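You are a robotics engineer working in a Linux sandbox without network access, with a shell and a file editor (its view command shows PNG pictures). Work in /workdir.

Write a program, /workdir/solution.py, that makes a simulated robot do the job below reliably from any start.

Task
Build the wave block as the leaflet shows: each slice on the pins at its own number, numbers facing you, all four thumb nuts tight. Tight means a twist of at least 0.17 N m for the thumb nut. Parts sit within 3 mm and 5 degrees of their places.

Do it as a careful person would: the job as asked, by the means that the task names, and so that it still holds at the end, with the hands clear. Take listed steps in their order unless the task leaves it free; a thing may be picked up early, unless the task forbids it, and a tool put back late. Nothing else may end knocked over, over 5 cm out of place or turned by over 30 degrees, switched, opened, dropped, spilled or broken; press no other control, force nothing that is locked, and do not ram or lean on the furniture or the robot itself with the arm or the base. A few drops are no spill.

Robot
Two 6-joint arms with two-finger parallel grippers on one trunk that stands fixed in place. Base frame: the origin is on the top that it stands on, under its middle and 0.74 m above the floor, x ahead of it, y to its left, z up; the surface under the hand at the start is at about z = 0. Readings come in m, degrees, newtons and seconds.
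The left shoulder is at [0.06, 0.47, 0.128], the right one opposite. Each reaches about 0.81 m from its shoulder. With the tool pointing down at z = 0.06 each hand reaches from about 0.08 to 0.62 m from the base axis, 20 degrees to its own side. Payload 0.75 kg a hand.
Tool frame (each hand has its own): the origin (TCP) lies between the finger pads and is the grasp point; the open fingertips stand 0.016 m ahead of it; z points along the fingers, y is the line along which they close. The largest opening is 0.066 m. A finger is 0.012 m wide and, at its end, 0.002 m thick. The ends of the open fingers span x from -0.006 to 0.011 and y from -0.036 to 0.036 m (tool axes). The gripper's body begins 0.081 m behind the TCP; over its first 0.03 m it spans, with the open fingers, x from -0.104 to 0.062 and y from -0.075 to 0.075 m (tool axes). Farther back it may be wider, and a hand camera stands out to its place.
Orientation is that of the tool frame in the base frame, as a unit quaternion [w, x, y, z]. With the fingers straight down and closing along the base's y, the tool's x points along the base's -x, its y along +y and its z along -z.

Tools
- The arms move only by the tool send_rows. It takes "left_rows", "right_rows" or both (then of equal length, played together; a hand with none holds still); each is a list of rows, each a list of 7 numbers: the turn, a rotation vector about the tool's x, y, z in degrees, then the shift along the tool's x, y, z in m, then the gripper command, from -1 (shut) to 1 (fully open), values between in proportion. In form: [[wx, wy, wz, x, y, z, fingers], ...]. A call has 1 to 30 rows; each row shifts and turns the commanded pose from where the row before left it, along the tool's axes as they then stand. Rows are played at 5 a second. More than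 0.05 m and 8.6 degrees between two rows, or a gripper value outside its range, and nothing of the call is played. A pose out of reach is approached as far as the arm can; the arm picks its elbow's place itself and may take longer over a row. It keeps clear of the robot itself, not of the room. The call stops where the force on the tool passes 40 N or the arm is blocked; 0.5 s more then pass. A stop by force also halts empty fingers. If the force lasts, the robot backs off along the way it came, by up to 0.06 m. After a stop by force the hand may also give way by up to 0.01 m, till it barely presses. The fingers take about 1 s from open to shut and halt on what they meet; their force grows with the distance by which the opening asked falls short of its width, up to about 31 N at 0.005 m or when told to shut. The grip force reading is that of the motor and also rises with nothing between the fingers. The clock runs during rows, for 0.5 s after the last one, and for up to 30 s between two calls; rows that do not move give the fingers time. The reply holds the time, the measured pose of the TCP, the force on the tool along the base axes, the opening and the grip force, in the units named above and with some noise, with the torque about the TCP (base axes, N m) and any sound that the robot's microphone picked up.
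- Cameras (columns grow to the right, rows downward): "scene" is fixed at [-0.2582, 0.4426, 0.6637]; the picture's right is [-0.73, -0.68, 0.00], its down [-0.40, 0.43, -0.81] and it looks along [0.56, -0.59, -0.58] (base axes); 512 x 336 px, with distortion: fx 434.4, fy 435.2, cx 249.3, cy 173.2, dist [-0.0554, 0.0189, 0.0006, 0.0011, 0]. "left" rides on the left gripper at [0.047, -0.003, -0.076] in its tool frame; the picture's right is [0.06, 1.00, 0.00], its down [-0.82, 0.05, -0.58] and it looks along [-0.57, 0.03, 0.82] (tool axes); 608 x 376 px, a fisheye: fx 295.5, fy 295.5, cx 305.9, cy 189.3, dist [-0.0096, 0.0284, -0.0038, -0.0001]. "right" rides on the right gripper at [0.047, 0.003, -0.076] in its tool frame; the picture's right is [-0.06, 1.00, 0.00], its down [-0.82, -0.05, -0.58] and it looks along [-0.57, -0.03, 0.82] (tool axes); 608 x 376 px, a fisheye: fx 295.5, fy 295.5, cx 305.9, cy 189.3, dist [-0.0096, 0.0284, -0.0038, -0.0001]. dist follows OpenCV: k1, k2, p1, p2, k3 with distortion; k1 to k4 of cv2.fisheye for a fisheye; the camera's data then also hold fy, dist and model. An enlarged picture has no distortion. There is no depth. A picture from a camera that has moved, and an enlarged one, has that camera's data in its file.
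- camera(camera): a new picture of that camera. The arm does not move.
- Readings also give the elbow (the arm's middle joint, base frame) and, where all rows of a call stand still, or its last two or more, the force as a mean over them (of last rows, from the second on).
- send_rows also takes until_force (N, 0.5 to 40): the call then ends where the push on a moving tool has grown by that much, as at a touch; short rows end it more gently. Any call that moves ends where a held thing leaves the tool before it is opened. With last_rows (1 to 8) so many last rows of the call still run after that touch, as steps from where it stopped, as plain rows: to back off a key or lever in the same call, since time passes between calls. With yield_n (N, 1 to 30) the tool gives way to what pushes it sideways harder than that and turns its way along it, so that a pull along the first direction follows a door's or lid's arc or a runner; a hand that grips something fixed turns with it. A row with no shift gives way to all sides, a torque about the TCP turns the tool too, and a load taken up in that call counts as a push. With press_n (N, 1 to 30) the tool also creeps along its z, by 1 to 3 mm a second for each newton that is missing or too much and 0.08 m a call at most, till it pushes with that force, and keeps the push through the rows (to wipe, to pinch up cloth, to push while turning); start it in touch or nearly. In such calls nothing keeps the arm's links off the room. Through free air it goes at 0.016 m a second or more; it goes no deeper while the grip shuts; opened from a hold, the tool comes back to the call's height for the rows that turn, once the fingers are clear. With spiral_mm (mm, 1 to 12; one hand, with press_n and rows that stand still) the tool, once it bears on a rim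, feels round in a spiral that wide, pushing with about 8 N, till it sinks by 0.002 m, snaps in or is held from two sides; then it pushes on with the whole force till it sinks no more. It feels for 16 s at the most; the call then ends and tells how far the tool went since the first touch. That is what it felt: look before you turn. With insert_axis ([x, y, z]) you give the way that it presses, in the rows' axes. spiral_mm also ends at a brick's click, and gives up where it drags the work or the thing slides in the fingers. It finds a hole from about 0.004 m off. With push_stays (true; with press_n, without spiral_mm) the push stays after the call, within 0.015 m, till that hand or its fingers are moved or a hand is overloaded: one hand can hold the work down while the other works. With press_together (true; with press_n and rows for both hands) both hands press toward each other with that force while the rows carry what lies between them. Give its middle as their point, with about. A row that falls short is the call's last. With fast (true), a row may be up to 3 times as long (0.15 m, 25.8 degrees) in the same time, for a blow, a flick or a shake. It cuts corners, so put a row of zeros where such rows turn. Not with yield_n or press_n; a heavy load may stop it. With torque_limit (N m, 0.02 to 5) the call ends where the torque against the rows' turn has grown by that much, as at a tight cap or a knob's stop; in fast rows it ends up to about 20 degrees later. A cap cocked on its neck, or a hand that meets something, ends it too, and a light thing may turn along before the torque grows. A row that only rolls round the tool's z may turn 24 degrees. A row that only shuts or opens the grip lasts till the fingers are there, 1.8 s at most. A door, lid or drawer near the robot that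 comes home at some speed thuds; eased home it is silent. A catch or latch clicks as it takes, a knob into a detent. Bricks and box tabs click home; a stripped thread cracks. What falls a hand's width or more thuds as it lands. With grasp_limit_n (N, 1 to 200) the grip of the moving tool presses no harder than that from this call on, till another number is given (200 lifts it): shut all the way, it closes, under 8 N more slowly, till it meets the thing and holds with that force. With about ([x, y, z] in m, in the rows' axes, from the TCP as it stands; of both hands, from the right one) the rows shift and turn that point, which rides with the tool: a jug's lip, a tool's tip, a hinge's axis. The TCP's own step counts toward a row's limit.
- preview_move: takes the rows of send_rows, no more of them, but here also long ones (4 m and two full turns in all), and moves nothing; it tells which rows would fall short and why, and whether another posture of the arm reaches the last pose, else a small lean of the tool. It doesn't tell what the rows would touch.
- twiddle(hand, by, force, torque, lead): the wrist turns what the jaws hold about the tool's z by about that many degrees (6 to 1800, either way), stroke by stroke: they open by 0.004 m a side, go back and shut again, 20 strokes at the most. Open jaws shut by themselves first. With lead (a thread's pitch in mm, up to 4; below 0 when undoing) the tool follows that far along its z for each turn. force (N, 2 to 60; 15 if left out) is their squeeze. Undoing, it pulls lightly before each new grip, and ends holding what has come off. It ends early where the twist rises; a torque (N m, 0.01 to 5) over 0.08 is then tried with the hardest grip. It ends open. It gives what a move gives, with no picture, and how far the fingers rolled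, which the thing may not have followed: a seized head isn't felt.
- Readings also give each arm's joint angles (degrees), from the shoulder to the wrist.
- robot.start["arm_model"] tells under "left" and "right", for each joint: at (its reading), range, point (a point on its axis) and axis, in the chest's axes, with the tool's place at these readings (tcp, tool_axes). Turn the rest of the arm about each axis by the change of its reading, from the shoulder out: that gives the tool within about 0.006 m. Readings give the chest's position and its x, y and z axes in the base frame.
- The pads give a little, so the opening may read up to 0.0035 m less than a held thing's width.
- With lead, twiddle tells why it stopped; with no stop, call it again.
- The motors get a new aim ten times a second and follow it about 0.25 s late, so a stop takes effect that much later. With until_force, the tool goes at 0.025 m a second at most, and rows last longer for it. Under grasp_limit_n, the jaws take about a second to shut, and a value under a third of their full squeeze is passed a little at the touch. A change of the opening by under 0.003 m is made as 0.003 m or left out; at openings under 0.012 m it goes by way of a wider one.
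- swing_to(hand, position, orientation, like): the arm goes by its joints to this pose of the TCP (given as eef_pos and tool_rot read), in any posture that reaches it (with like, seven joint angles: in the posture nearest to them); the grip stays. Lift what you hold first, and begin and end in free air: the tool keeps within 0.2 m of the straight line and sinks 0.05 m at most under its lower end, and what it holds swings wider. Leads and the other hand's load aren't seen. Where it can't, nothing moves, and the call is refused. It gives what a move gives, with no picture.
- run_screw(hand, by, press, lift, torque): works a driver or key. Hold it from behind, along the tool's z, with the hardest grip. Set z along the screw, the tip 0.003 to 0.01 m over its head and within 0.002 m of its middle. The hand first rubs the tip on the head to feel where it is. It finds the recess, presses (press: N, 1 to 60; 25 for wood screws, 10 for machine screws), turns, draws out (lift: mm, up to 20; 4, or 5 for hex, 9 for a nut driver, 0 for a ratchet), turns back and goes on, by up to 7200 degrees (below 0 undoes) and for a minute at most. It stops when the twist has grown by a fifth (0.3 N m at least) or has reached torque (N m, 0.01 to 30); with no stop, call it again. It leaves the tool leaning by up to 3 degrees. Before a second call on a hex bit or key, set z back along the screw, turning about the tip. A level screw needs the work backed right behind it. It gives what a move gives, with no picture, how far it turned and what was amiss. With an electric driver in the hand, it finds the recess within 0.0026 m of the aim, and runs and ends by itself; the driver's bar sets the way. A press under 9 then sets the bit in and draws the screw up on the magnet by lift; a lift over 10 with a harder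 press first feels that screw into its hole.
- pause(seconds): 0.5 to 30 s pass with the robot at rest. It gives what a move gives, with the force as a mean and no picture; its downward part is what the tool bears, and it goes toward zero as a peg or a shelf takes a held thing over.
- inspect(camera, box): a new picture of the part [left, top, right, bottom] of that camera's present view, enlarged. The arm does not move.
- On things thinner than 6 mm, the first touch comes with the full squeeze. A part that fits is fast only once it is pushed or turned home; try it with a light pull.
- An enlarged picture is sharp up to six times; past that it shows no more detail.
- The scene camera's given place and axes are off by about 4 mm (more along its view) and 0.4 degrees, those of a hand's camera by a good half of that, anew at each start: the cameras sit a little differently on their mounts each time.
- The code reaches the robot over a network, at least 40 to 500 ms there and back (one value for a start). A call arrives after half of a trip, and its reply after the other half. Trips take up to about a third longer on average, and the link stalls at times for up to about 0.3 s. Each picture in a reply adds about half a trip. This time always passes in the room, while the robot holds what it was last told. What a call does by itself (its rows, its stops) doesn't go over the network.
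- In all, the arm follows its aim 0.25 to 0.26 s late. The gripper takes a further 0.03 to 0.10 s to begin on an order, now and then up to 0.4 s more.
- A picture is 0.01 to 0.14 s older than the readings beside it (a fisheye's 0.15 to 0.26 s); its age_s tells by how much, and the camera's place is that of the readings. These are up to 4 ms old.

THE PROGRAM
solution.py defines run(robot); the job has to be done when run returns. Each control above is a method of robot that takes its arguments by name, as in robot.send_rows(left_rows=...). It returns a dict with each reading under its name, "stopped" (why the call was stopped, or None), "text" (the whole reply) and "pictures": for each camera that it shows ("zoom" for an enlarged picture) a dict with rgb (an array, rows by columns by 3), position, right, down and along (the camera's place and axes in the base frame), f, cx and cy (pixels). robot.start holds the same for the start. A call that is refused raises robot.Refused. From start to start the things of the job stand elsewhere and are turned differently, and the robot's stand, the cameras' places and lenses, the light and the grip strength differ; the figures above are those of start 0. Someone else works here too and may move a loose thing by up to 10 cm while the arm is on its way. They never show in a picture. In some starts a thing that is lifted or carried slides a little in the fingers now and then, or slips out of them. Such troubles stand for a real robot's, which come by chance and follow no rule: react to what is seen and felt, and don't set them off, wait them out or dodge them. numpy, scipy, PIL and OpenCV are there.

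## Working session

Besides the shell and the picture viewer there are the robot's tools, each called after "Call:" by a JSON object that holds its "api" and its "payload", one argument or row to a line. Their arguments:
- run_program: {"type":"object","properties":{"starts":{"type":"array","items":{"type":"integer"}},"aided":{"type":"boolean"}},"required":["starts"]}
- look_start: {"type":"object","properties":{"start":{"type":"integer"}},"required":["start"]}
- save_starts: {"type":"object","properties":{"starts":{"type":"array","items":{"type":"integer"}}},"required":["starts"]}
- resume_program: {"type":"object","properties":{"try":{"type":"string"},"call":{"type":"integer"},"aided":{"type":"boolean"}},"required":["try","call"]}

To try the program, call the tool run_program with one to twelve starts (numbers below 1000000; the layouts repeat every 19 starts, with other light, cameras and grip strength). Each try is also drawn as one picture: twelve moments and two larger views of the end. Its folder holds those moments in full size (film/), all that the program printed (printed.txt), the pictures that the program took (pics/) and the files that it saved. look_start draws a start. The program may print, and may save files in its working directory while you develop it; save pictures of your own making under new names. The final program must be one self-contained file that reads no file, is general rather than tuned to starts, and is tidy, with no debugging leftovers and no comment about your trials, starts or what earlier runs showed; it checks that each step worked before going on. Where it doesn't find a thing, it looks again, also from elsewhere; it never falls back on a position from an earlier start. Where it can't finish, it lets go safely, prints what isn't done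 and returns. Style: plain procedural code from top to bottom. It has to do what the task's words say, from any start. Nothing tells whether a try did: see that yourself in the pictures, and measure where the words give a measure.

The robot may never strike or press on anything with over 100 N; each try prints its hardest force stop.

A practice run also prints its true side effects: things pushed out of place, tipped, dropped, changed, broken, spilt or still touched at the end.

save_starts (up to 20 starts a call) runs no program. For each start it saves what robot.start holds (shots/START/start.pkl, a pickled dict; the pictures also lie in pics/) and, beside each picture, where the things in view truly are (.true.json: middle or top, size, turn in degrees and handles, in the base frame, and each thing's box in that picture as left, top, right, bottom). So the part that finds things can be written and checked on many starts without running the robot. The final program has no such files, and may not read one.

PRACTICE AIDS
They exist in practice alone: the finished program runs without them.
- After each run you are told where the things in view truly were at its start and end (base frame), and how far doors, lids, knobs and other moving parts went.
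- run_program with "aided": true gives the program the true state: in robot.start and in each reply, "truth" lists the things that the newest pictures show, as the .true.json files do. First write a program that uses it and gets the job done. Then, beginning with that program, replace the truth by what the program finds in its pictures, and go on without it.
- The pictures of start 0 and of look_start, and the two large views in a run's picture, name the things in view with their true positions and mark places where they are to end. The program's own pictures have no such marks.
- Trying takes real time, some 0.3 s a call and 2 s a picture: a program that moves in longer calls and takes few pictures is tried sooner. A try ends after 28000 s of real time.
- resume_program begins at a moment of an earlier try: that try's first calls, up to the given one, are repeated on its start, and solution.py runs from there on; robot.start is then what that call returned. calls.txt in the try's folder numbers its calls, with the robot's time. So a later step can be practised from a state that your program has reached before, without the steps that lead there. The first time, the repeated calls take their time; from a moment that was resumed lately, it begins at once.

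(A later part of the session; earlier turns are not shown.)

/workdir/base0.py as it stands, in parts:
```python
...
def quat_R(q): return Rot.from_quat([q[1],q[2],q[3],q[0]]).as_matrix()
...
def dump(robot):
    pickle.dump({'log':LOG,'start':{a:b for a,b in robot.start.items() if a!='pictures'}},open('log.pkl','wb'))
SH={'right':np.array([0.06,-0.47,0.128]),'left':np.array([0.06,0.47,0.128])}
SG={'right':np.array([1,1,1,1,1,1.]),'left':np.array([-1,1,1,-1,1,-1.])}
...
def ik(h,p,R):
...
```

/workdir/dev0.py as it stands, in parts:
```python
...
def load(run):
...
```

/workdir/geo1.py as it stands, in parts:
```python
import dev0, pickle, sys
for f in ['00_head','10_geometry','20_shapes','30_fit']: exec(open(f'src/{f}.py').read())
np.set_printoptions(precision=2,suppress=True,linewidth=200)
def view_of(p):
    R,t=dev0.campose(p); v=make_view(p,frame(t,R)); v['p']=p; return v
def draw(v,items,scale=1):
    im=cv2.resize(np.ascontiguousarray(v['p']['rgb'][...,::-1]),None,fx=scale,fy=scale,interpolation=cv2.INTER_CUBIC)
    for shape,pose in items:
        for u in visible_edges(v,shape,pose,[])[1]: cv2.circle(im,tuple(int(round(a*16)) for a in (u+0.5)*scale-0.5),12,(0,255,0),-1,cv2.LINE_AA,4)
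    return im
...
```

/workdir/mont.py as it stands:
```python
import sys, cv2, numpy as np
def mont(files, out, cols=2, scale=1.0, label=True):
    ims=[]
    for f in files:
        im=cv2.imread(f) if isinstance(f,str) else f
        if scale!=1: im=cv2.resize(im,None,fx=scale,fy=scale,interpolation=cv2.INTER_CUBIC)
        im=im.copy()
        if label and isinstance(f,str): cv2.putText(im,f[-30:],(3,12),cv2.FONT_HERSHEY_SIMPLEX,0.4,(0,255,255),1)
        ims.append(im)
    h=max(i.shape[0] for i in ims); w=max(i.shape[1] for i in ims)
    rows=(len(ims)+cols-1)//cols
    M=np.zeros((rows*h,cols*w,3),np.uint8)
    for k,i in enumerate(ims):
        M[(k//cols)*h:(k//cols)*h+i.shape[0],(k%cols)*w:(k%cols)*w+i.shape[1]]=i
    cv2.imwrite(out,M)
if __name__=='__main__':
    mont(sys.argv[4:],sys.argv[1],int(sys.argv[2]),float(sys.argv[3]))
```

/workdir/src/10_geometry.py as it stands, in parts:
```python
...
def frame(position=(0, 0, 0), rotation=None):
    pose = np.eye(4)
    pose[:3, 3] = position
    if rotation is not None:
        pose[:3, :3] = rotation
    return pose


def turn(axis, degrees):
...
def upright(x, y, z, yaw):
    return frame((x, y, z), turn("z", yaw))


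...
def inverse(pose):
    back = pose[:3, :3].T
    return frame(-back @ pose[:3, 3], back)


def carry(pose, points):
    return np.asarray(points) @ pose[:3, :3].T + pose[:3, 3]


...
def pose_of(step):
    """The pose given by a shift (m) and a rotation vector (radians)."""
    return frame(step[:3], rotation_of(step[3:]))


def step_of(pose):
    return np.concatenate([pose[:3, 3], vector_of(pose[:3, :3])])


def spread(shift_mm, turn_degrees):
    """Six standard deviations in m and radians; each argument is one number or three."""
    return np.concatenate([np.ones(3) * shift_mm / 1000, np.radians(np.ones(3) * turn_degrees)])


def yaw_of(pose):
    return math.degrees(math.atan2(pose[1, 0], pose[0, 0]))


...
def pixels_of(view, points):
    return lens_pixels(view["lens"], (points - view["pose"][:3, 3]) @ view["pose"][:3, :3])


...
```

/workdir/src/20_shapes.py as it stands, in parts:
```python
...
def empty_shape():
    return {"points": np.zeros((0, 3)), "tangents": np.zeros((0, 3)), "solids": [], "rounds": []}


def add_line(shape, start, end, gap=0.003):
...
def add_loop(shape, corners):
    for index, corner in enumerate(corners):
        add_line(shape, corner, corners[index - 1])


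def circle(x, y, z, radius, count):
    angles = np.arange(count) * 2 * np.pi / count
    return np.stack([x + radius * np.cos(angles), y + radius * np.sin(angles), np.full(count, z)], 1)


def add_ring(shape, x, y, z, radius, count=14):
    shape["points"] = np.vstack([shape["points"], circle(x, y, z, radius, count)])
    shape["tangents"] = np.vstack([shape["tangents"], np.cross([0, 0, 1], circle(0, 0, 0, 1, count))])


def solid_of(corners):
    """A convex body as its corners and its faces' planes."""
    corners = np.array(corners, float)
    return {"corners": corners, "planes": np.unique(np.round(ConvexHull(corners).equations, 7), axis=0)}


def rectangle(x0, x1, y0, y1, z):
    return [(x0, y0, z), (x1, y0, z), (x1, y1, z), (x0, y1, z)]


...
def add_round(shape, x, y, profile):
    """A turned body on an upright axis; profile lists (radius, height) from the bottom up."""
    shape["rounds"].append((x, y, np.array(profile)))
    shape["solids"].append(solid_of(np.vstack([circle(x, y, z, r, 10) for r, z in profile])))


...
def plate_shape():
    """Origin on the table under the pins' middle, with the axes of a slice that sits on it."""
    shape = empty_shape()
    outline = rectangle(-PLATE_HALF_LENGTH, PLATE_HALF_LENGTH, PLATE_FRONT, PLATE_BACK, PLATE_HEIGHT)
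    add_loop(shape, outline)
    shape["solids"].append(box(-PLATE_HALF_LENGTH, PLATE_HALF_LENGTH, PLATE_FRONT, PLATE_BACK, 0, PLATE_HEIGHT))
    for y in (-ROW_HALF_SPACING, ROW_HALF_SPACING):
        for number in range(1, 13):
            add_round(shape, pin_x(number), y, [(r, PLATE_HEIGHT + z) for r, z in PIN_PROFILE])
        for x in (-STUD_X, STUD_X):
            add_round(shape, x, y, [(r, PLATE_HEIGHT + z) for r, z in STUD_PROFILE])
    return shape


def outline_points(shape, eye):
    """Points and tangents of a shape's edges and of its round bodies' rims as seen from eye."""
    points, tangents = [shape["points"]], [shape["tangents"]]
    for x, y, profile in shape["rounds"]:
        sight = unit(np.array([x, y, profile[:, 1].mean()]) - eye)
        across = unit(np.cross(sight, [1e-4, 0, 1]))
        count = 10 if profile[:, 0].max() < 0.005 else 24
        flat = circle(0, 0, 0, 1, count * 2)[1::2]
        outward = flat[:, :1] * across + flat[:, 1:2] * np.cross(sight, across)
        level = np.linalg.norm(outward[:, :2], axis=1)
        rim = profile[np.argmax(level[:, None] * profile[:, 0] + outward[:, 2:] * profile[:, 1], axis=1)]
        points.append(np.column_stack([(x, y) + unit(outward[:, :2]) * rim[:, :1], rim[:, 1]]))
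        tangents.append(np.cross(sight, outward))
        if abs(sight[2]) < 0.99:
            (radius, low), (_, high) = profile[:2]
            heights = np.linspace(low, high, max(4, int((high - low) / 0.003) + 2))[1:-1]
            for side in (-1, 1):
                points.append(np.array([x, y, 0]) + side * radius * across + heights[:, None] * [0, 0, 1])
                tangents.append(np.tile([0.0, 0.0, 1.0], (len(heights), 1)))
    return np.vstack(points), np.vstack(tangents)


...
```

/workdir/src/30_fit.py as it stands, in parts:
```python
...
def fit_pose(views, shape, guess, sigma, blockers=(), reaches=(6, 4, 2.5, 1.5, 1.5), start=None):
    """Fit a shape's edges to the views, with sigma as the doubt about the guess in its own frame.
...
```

View /workdir/v/a.png

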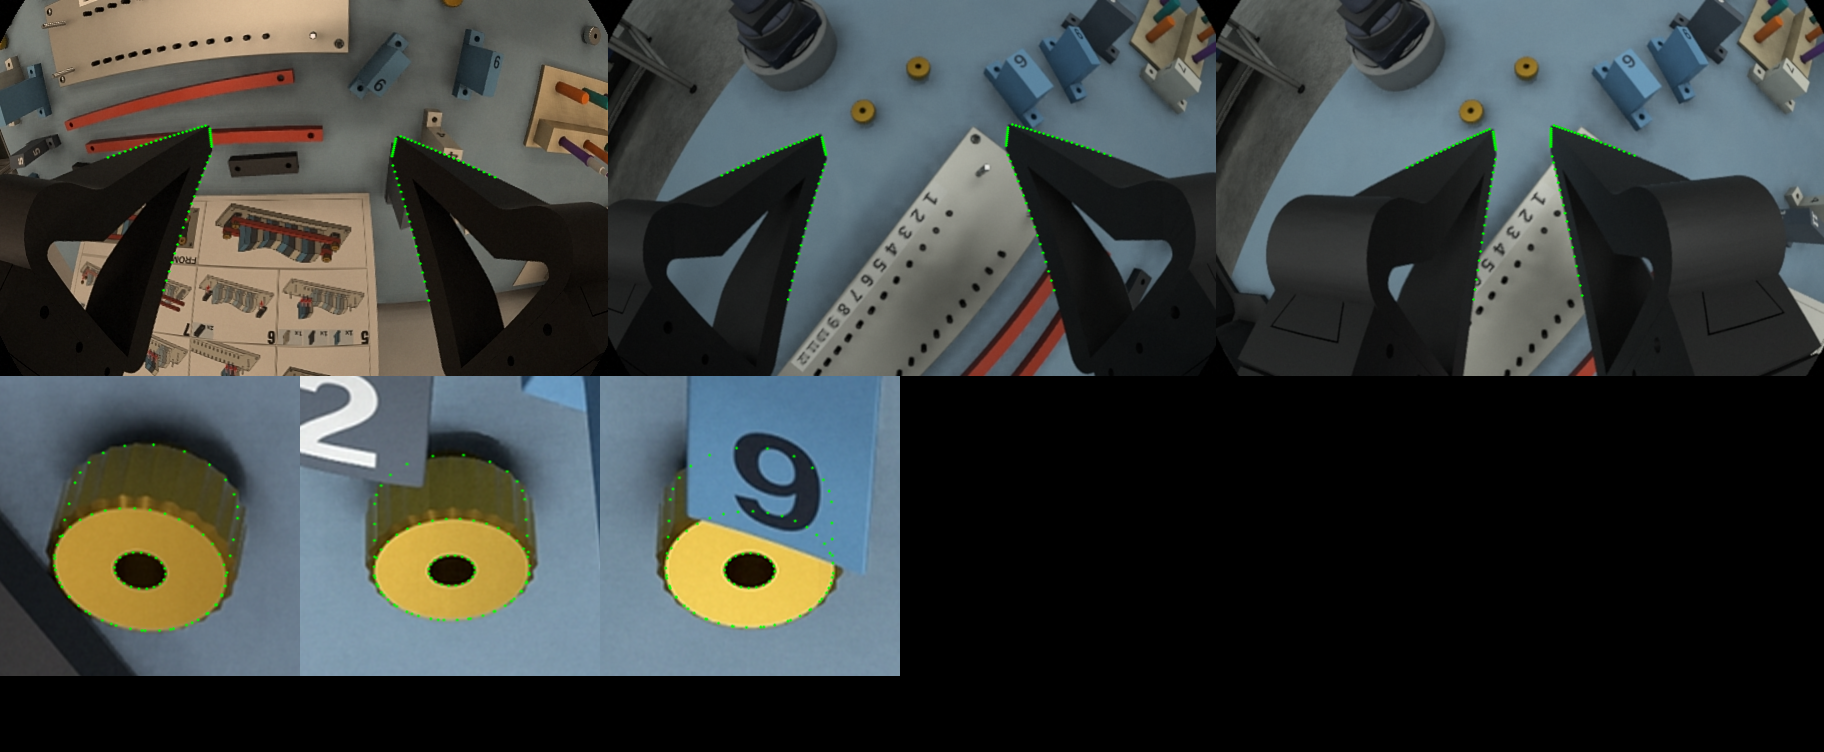

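```bash
cd /workdir
cat > src/05_constants.py <<'EOF'
# The kit (m).
WAVE = np.array([64.3, 72.8, 77.0, 75.8, 70.5, 63.2, 56.9, 54.8, 58.1, 66.0, 76.1, 85.3, 90.6]) / 1000
SLICE_HALF_THICKNESS, SLICE_HALF_FOOT, SLICE_HALF_BODY = 0.009, 0.039, 0.022
FOOT_HEIGHT = 0.0147
SLICE_HOLE_RADIUS, STUD_HOLE_RADIUS = 0.0034, 0.0036
SPACER_HALF_WIDTH, SPACER_HALF_LENGTH = 0.0109, 0.0409
BAR_HALF_WIDTH, BAR_HALF_LENGTH = 0.007, 0.163
NUT_HEIGHT, NUT_RADIUS, NUT_FACE_RADIUS, NUT_HOLE_RADIUS, NUT_COLLAR = 0.016, 0.012, 0.011, 0.0033, 0.005
PLATE_HEIGHT, PLATE_HALF_LENGTH, PLATE_FRONT, PLATE_BACK = 0.0138, 0.1836, -0.0619, 0.0487
STRIP_HALF_LENGTH, STRIP_FRONT, STRIP_BACK = 0.120, -0.059, -0.043
PIN_PITCH, ROW_HALF_SPACING, STUD_X = 0.019, 0.0305, 0.150
PIN_HEIGHT, STUD_HEIGHT = 0.0119, 0.038
PIN_PROFILE = [(0.00295, 0.0), (0.00295, 0.0102), (0.00175, PIN_HEIGHT)]
STUD_PROFILE = [(0.003, 0.0), (0.003, 0.037), (0.002, STUD_HEIGHT)]

# The hand (m, tool frame; a finger's y counts outward from its pad).
HANDS = ("left", "right")
FULL_GAP = 0.066
FINGER_EDGES = np.array([[8.35, 0.47, 18.46], [-1.6, 0.09, 17.5], [16.2, 18.0, -21.2], [-20.5, 5.3, -34.2]]) / 1000
FINGER_SECTIONS = np.array([[-2.5, 9, 0, 2.5, 18], [-10, 13, 1.8, 11, -2], [-17, 18, 3.7, 18.5, -21],
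                            [-27, 31, 6.5, 26, -46], [-27, 31, 7.5, 26, -56], [-22, 24, 8, 26, -68]]) / 1000
HAND_BOXES = np.array([[-22, 24, -75, 75, -94, -68], [20, 62, -16, 16, -98, -72],
                       [-104, -25, -26, 26, -138, -90], [-32, 32, -32, 32, -230, -90]]) / 1000

EOF
python3 - <<'EOF'
s=open('src/20_shapes.py').read()
s=s.replace("""    add_loop(shape, outline)
""","""    add_loop(shape, outline)
    add_loop(shape, rectangle(-STRIP_HALF_LENGTH, STRIP_HALF_LENGTH, STRIP_FRONT, STRIP_BACK, PLATE_HEIGHT))
""")
s=s.replace('''def outline_points(''','''def nut_shape():
    shape = empty_shape()
    add_ring(shape, 0, 0, NUT_HEIGHT, NUT_HOLE_RADIUS, 20)
    add_ring(shape, 0, 0, NUT_HEIGHT, NUT_FACE_RADIUS, 32)
    add_round(shape, 0, 0, [(NUT_RADIUS, NUT_COLLAR), (NUT_RADIUS, NUT_HEIGHT - 0.001)])
    shape["solids"].append(solid_of(np.vstack([circle(0, 0, z, 0.008, 8) for z in (0, NUT_COLLAR)])))
    return shape


def finger_solids(gap):
    solids = []
    for side in (-1, 1):
        rings = [rectangle(x0, x1, side * (gap / 2 + y0), side * (gap / 2 + y1), z)
                 for x0, x1, y0, y1, z in FINGER_SECTIONS]
        solids += [solid_of(sum(rings[:3], [])), solid_of(sum(rings[2:], []))]
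    return solids


def finger_shape(gap):
    """The fingers' edges that stand out in the hand's own camera."""
    shape = empty_shape()
    for side in (-1, 1):
        near_tip, far_tip, near_root, far_root = (FINGER_EDGES + [0, gap / 2, 0]) * [1, side, 1]
        add_line(shape, near_tip, far_tip, 0.001)
        add_line(shape, near_tip, near_root, 0.002)
        add_line(shape, far_tip, far_root, 0.003)
    return shape


def outline_points(''')
open('src/20_shapes.py','w').write(s)
s=open('geo1.py').read()
s=s.replace("['00_head','10_geometry'","['00_head','05_constants','10_geometry'")
open('geo1.py','w').write(s)
EOF
cat > cal3.py <<'EOF'
exec(open('geo1.py').read())
from mont import mont
def paint(view,solids,pose,mask,value,grow):
    for s in solids:
        c=s['corners']; pts=(c[:,None,None]+(c[None,:,None]-c[:,None,None])*np.linspace(0,1,4)[:,None]).reshape(-1,3)
        hull=cv2.convexHull(np.round(pixels_of(view,carry(pose,pts))).clip(-3000,3000).astype(np.int32))
        cv2.fillConvexPoly(mask,hull,value); cv2.polylines(mask,[hull],True,value,grow)
res=pickle.load(open('cal1.pkl','rb')); S=plate_shape(); out=[]; ims=[]
for run,V in res.items():
    for w in V:
        p=w['p']; h=p['cam']; st=p['state']; v=view_of(p); T=frame(st[h+'_eef_pos'],dev0.quat_R(st[h+'_tool_rot'])); gap=st[h+'_finger_gap']
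        ff=fit_pose([v],finger_shape(gap),T,spread(1.7,0.25),reaches=(12,8,5,3,2,1.5))
        paint(v,finger_solids(gap),ff['pose'],v['clear'],0,3)
        C=frame(w['t']*30.5/30+[0,0,0.0068],w['R']); P0=v['pose']@inverse(C)@upright(0,0,0,-90)
        f=max((fit_pose([v],S,P0@frame((k*0.019,0,0)),spread(10,3),reaches=(4,3,2,1.5)) for k in (-2,-1,0,1,2)),key=lambda f:f['support'])
        out.append(dict(run=run,h=h,st=st,read=T,cam=v['pose'],fingers=inverse(v['pose'])@ff['pose'],plate=inverse(v['pose'])@f['pose'],f=f,file=p['file']))
        if len(ims)<3 : im=draw(v,[(S,f['pose'])]); im[v['clear']==0,2]+=60; ims.append(im)
    print(np.array([o['f']['support'] for o in out if o['run']==run]))
pickle.dump(out,open('cal3.pkl','wb')); mont(ims,'v/a.png',3)
EOF
time python3 cal3.py
cat > cal4.py <<'EOF'
exec(open('geo1.py').read())
import base0
D=[o for o in pickle.load(open('cal3.pkl','rb')) if o['f']['support']>0.6]
def chain(h,q):
    q=np.array(q)*base0.SG[h]; R=turn('z',q[0])@turn('y',q[1]); s=base0.SH[h]; e=s+R@[0.06,0,0.3]; R=R@turn('y',q[2]); w=e+R@[0,0,0.3]
    R4=R; R=R@turn('z',q[3]); R5=R; R=R@turn('y',q[4])@turn('z',q[5]); t=w+R@[0,0,0.2]
    a2=turn('z',q[0])[:,1]; g=np.array([0,0,-1.]); c=w+0.08*R[:,2]
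    mom=lambda ax,o,pts:sum(m*np.cross(p-o,g)@ax for m,p in pts)
    L=[(0.6,(s+e)/2),(0.5,e),(0.6,(e+w)/2),(0.9,c)]
    tau=np.array([0,mom(a2,s,L),mom(a2,e,L[2:]),mom(R4[:,2],w,L[3:]),mom(R5[:,1],w,L[3:]),0])*base0.SG[h]
    return frame(t,R),tau
for o in D: o['q']=base0.ik(o['h'],o['read'][:3,3],o['read'][:3,:3]); o['tau']=chain(o['h'],o['q'])[1]
print('dq',np.mean([o['q']-np.delete(o['st'][o['h']+'_joint angles'],2) for o in D],0),np.std([o['q']-np.delete(o['st'][o['h']+'_joint angles'],2) for o in D],0))
for run in sorted(set(o['run'] for o in D)):
  for mode in (0,1):
    O=[o for o in D if o['run']==run]
    mount={h:[o for o in O if o['h']==h][0]['fingers'] for h in HANDS}
    def resid(x,raw=False):
        P=upright(x[0],x[1],x[3]/1000,x[2]); out=[]
        for o in O:
            a=x[4:22] if o['h']=='right' else x[22:40]
            T=chain(o['h'],o['q']+a[:6]+a[6:12]*o['tau'])[0]@pose_of(a[12:18]*spread(1,1))@inverse(mount[o['h']])
            if raw: out.append(step_of(inverse(T@mount[o['h']])@P@inverse(o['plate'])@mount[o['h']])/spread(1,1)); continue
            e=step_of(inverse(T@o['plate'])@P); C=np.linalg.inv(o['f']['weight']*0.2)+np.diag(spread(0.4,0.1)**2)
            out.append(np.linalg.solve(np.linalg.cholesky(C),e))
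        if raw: return np.array(out)
        sg=np.r_[[2]*6,[5 if mode else 1e-3]*6,[2]*3,[0.4]*3]
        return np.concatenate(out+[x[4:22]/sg,x[22:40]/sg,[x[3]/(0.1 if mode else 10)]])
    x0=np.zeros(40); P=O[0]['cam']@O[0]['plate']; x0[:3]=P[0,3],P[1,3],yaw_of(P)
    r=least_squares(resid,x0,x_scale=np.r_[0.001,0.001,np.ones(38)],loss='soft_l1'); x=r.x
    print(run,mode,len(O),'cost',round(r.cost,1),x[:4]*[1000,1000,1,1],'rms',resid(x,True).std(0)); print(' R',x[4:22]); print(' L',x[22:])
  if run.endswith('2'): print(resid(x,True))
EOF
python3 cal4.py
```

```text
[0.7  0.64 0.68 0.76 0.77 0.7  0.66 0.69 0.67 0.65 0.67 0.65 0.69 0.71 0.72 0.71 0.74 0.82 0.74 0.71 0.67 0.7  0.73]
[0.63 0.59 0.6  0.65 0.7  0.64 0.63 0.66 0.57 0.62 0.6  0.58 0.6  0.63 0.64 0.61 0.62 0.7  0.61 0.69 0.63]
[0.75 0.69 0.73 0.78 0.8  0.74 0.7  0.75 0.71 0.68 0.69 0.68 0.75 0.76 0.72 0.67 0.65 0.7  0.64 0.61 0.62 0.66 0.67]
dq [-0.   -0.11  0.08 -0.01 -0.01  0.04] [0.04 0.05 0.08 0.06 0.08 0.06]
runs/003_start10 0 23 cost 47.6 [ 271.09 -143.08  -89.28   -0.3 ] rms [1.19 1.62 1.25 0.55 0.41 0.13]
 R [ 0.86 -0.34  0.44 -0.28 -0.64 -2.24  0.   -0.   -0.    0.    0.    0.   -0.38  0.29 -0.7  -0.02 -0.03 -0.06]
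 L [-2.44 -0.01 -0.15  4.68  4.3  -2.54 -0.    0.   -0.   -0.   -0.    0.    0.37  0.87 -0.93  0.26 -0.17  0.06]
runs/003_start10 1 23 cost 43.1 [ 269.36 -141.07  -88.91   -0.  ] rms [1.13 1.76 1.22 0.55 0.4  0.12]
 R [ 1.22 -0.18  0.45 -0.26 -0.51 -2.25 -0.   -0.1  -0.75  1.88  1.04  0.   -0.37  0.34 -0.45 -0.02 -0.03 -0.06]
 L [-2.28 -1.63  1.63  4.74  3.82 -2.07  0.    0.94 -1.34 -0.19 -8.91 -0.    0.02  0.81 -0.93  0.28 -0.08  0.06]
runs/003_start2 0 23 cost 37.5 [ 275.42 -144.08  -90.04    0.29] rms [0.86 1.9  2.2  0.59 0.31 0.1 ]
 R [-0.18  0.02  0.15  0.64 -0.42 -2.79  0.   -0.    0.    0.    0.   -0.   -0.28  0.34 -1.73 -0.08  0.06 -0.07]
 L [ 1.44  0.45 -0.54 -3.55 -0.36 -2.1   0.   -0.    0.    0.    0.    0.   -0.77 -0.08 -1.3   0.01  0.1   0.06]
runs/003_start2 1 23 cost 33.8 [ 276.61 -145.94  -90.34   -0.  ] rms [0.74 1.66 2.16 0.56 0.27 0.1 ]
 R [-0.45 -0.25  0.41  0.61 -0.44 -2.74 -0.    0.18 -0.19  2.07  2.   -0.   -0.29  0.3  -1.22 -0.09  0.08 -0.07]
 L [ 1.31  1.89 -1.97 -3.56  0.18 -2.54  0.   -0.77  0.36 -0.46  2.81  0.   -0.33  0.   -1.36  0.06 -0.05  0.06]
[[-1.35  0.07  0.13  0.01  0.44  0.06]
 [-0.01 -0.52 -0.05 -0.11  0.06 -0.02]
 [-0.5  -0.26 -0.19 -0.07  0.22  0.03]
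 [ 0.38 -0.33  0.51 -0.04 -0.18  0.09]
 [ 0.06  0.65  0.27  0.06 -0.02 -0.13]
 [-1.62 -2.78 -1.18 -1.01  0.62 -0.15]
 [-0.6  -0.17 -1.54 -0.14  0.31 -0.06]
 [-0.33 -0.4  -0.67 -0.11  0.33  0.06]
 [-0.26  0.26  0.08  0.14  0.07 -0.01]
 [-0.22  3.14  0.7   0.82 -0.12  0.35]
 [-1.94  3.51 -1.14  1.09  0.54  0.06]
 [-0.41  2.32 -1.73  0.77  0.33  0.01]
 [-0.18 -0.24 -0.56 -0.03  0.11 -0.02]
 [-1.12  0.14  0.39  0.03  0.25  0.03]
 [-0.58  4.34 -5.83  1.22  0.18  0.04]
 [-0.53 -2.88 -8.26 -1.34  0.31 -0.01]
 [ 0.15  0.46  0.47  0.11 -0.07  0.08]
 [-0.1  -0.18  0.1  -0.12  0.02  0.04]
 [ 0.59  0.25  0.75  0.1  -0.4  -0.04]
 [ 0.08 -0.6   0.4  -0.32 -0.02 -0.03]
 [ 0.44  1.23 -2.85  0.53  0.32  0.02]
 [-1.37 -0.34 -2.72  0.04  0.47 -0.11]
 [ 1.32  0.49  0.66  0.18 -0.39  0.06]]
runs/003_start7 0 17 cost 35.7 [ 274.53 -195.41  -90.14   -2.98] rms [1.86 1.53 3.17 0.62 0.66 0.11]
 R [-0.09  0.41  0.73  0.29 -0.94 -2.04 -0.    0.    0.    0.    0.    0.    0.14  0.16 -2.19 -0.1  -0.12 -0.06]
 L [ 0.12  0.65 -0.53 -0.16 -0.36  0.43  0.    0.   -0.   -0.   -0.    0.   -0.66 -0.58 -0.58 -0.09  0.02 -0.02]
runs/003_start7 1 17 cost 36.0 [ 273.79 -195.3   -90.08   -0.01] rms [2.02 1.54 3.16 0.64 0.68 0.11]
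 R [ 0.05 -0.09  0.67  0.24 -0.77 -1.96 -0.    0.4   0.16  0.47 -0.34  0.    0.16  0.34 -3.28 -0.09 -0.08 -0.06]
 L [ 0.23  0.2  -0.28 -0.19 -0.2   0.58  0.    0.25 -0.72 -0.4  -1.53  0.   -0.93 -0.74 -1.29 -0.11  0.14 -0.02]
real	0m16.273s
user	0m15.232s
sys	0m0.403s
```

View /workdir/v/a.png

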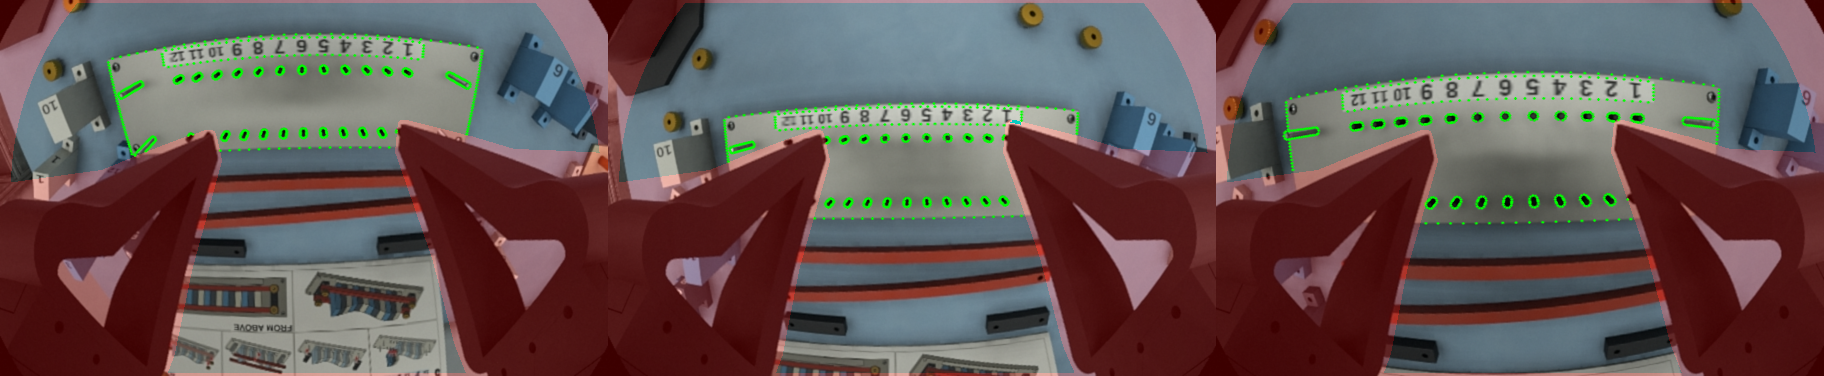

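```bash
cd /workdir; ls; wc -l src/*; cat src/00_head.py src/05_constants.py src/10_geometry.py
```

```text
an1.py
an2.py
an3.py
base0.py
cal1.pkl
cal1.py
cal2.py
cal3.pkl
cal3.py
cal4.py
dev0.py
geo1.py
geo2.pkl
geo2.py
geo3.py
geo4.py
geo5.py
geo6.py
geo7.py
mont.py
pics
runs
shots
solution.py
src
st1.py
start0
v
    8 src/00_head.py
   24 src/05_constants.py
  124 src/10_geometry.py
  180 src/20_shapes.py
   92 src/30_fit.py
  428 total
import math

import cv2
import numpy as np
from scipy.optimize import least_squares
from scipy.spatial import ConvexHull, cKDTree
from scipy.spatial.transform import Rotation

# The kit (m).
WAVE = np.array([64.3, 72.8, 77.0, 75.8, 70.5, 63.2, 56.9, 54.8, 58.1, 66.0, 76.1, 85.3, 90.6]) / 1000
SLICE_HALF_THICKNESS, SLICE_HALF_FOOT, SLICE_HALF_BODY = 0.009, 0.039, 0.022
FOOT_HEIGHT = 0.0147
SLICE_HOLE_RADIUS, STUD_HOLE_RADIUS = 0.0034, 0.0036
SPACER_HALF_WIDTH, SPACER_HALF_LENGTH = 0.0109, 0.0409
BAR_HALF_WIDTH, BAR_HALF_LENGTH = 0.007, 0.163
NUT_HEIGHT, NUT_RADIUS, NUT_FACE_RADIUS, NUT_HOLE_RADIUS, NUT_COLLAR = 0.016, 0.012, 0.011, 0.0033, 0.005
PLATE_HEIGHT, PLATE_HALF_LENGTH, PLATE_FRONT, PLATE_BACK = 0.0138, 0.1836, -0.0619, 0.0487
STRIP_HALF_LENGTH, STRIP_FRONT, STRIP_BACK = 0.120, -0.059, -0.043
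PIN_PITCH, ROW_HALF_SPACING, STUD_X = 0.019, 0.0305, 0.150
PIN_HEIGHT, STUD_HEIGHT = 0.0119, 0.038
PIN_PROFILE = [(0.00295, 0.0), (0.00295, 0.0102), (0.00175, PIN_HEIGHT)]
STUD_PROFILE = [(0.003, 0.0), (0.003, 0.037), (0.002, STUD_HEIGHT)]

# The hand (m, tool frame; a finger's y counts outward from its pad).
HANDS = ("left", "right")
FULL_GAP = 0.066
FINGER_EDGES = np.array([[8.35, 0.47, 18.46], [-1.6, 0.09, 17.5], [16.2, 18.0, -21.2], [-20.5, 5.3, -34.2]]) / 1000
FINGER_SECTIONS = np.array([[-2.5, 9, 0, 2.5, 18], [-10, 13, 1.8, 11, -2], [-17, 18, 3.7, 18.5, -21],
                            [-27, 31, 6.5, 26, -46], [-27, 31, 7.5, 26, -56], [-22, 24, 8, 26, -68]]) / 1000
HAND_BOXES = np.array([[-22, 24, -75, 75, -94, -68], [20, 62, -16, 16, -98, -72],
                       [-104, -25, -26, 26, -138, -90], [-32, 32, -32, 32, -230, -90]]) / 1000

# ---------------------------------------------------------------- poses and lenses

def frame(position=(0, 0, 0), rotation=None):
    pose = np.eye(4)
    pose[:3, 3] = position
    if rotation is not None:
        pose[:3, :3] = rotation
    return pose


def turn(axis, degrees):
    c, s = math.cos(math.radians(degrees)), math.sin(math.radians(degrees))
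    if axis == "x":
        return np.array([[1, 0, 0], [0, c, -s], [0, s, c]])
    if axis == "y":
        return np.array([[c, 0, s], [0, 1, 0], [-s, 0, c]])
    return np.array([[c, -s, 0], [s, c, 0], [0, 0, 1]])


def upright(x, y, z, yaw):
    return frame((x, y, z), turn("z", yaw))


def raised(pose, height):
    return frame((0, 0, height)) @ pose


def inverse(pose):
    back = pose[:3, :3].T
    return frame(-back @ pose[:3, 3], back)


def carry(pose, points):
    return np.asarray(points) @ pose[:3, :3].T + pose[:3, 3]


def rotation_of(vector):
    return cv2.Rodrigues(np.asarray(vector, float))[0]


def vector_of(rotation):
    return Rotation.from_matrix(rotation).as_rotvec()


def pose_of(step):
    """The pose given by a shift (m) and a rotation vector (radians)."""
    return frame(step[:3], rotation_of(step[3:]))


def step_of(pose):
    return np.concatenate([pose[:3, 3], vector_of(pose[:3, :3])])


def spread(shift_mm, turn_degrees):
    """Six standard deviations in m and radians; each argument is one number or three."""
    return np.concatenate([np.ones(3) * shift_mm / 1000, np.radians(np.ones(3) * turn_degrees)])


def yaw_of(pose):
    return math.degrees(math.atan2(pose[1, 0], pose[0, 0]))


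def tilt_of(pose):
    return math.degrees(math.acos(np.clip(pose[2, 2], -1, 1)))


def apart(first, second):
    """Distance (m) and angle (degrees) between two poses."""
    step = step_of(inverse(first) @ second)
    return np.linalg.norm(step[:3]), math.degrees(np.linalg.norm(step[3:]))


def unit(vectors):
    vectors = np.asarray(vectors, float)
    return vectors / (np.linalg.norm(vectors, axis=-1, keepdims=True) + 1e-12)


def lens_pixels(lens, points):
    """Pixels of points that are given in the camera's own frame."""
    x, y, z = points[..., 0], points[..., 1], points[..., 2]
    if lens.get("model") == "fisheye":
        radius = np.hypot(x, y) + 1e-12
        angle = np.arctan2(radius, z)
        k, square = lens["dist"], np.minimum(angle * angle, 2.5)
        scale = angle * (1 + square * (k[0] + square * (k[1] + square * (k[2] + square * k[3])))) / radius
    else:
        scale = 1 / np.maximum(z, 1e-4)
    return np.stack([lens["f"] * x * scale + lens["cx"],
                     lens.get("fy", lens["f"]) * y * scale + lens["cy"]], -1)


def lens_rays(lens, pixels):
    a = (pixels[..., 0] - lens["cx"]) / lens["f"]
    b = (pixels[..., 1] - lens["cy"]) / lens.get("fy", lens["f"])
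    if lens.get("model") != "fisheye":
        return unit(np.stack([a, b, np.ones_like(a)], -1))
    bent = np.hypot(a, b) + 1e-12
    angle, k = bent, lens["dist"]
    for _ in range(6):
        square = angle * angle
        angle = bent / (1 + square * (k[0] + square * (k[1] + square * (k[2] + square * k[3]))))
    return np.stack([a * np.sin(angle) / bent, b * np.sin(angle) / bent, np.cos(angle)], -1)


def pixels_of(view, points):
    return lens_pixels(view["lens"], (points - view["pose"][:3, 3]) @ view["pose"][:3, :3])


def ground_points(view, pixels, height):
    """Where the rays through these pixels meet a level plane."""
    rays = lens_rays(view["lens"], np.asarray(pixels, float)) @ view["pose"][:3, :3].T
    eye = view["pose"][:3, 3]
    return eye + rays * ((height - eye[2]) / np.minimum(rays[..., 2], -1e-3))[..., None]


def sample(image, pixels, nearest=False):
    """The image's values at an array of pixels of any shape; 0 outside."""
    flat = np.clip(pixels.reshape(-1, 2), -50, 5000).astype(np.float32)
    count = len(flat)
    flat = np.pad(flat, ((0, -count % 256 if count else 256), (0, 0))).reshape(-1, 256, 2)
    values = cv2.remap(image, flat, None, cv2.INTER_NEAREST if nearest else cv2.INTER_LINEAR)
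    return values.reshape((-1,) + image.shape[2:])[:count].reshape(pixels.shape[:-1] + image.shape[2:])
```

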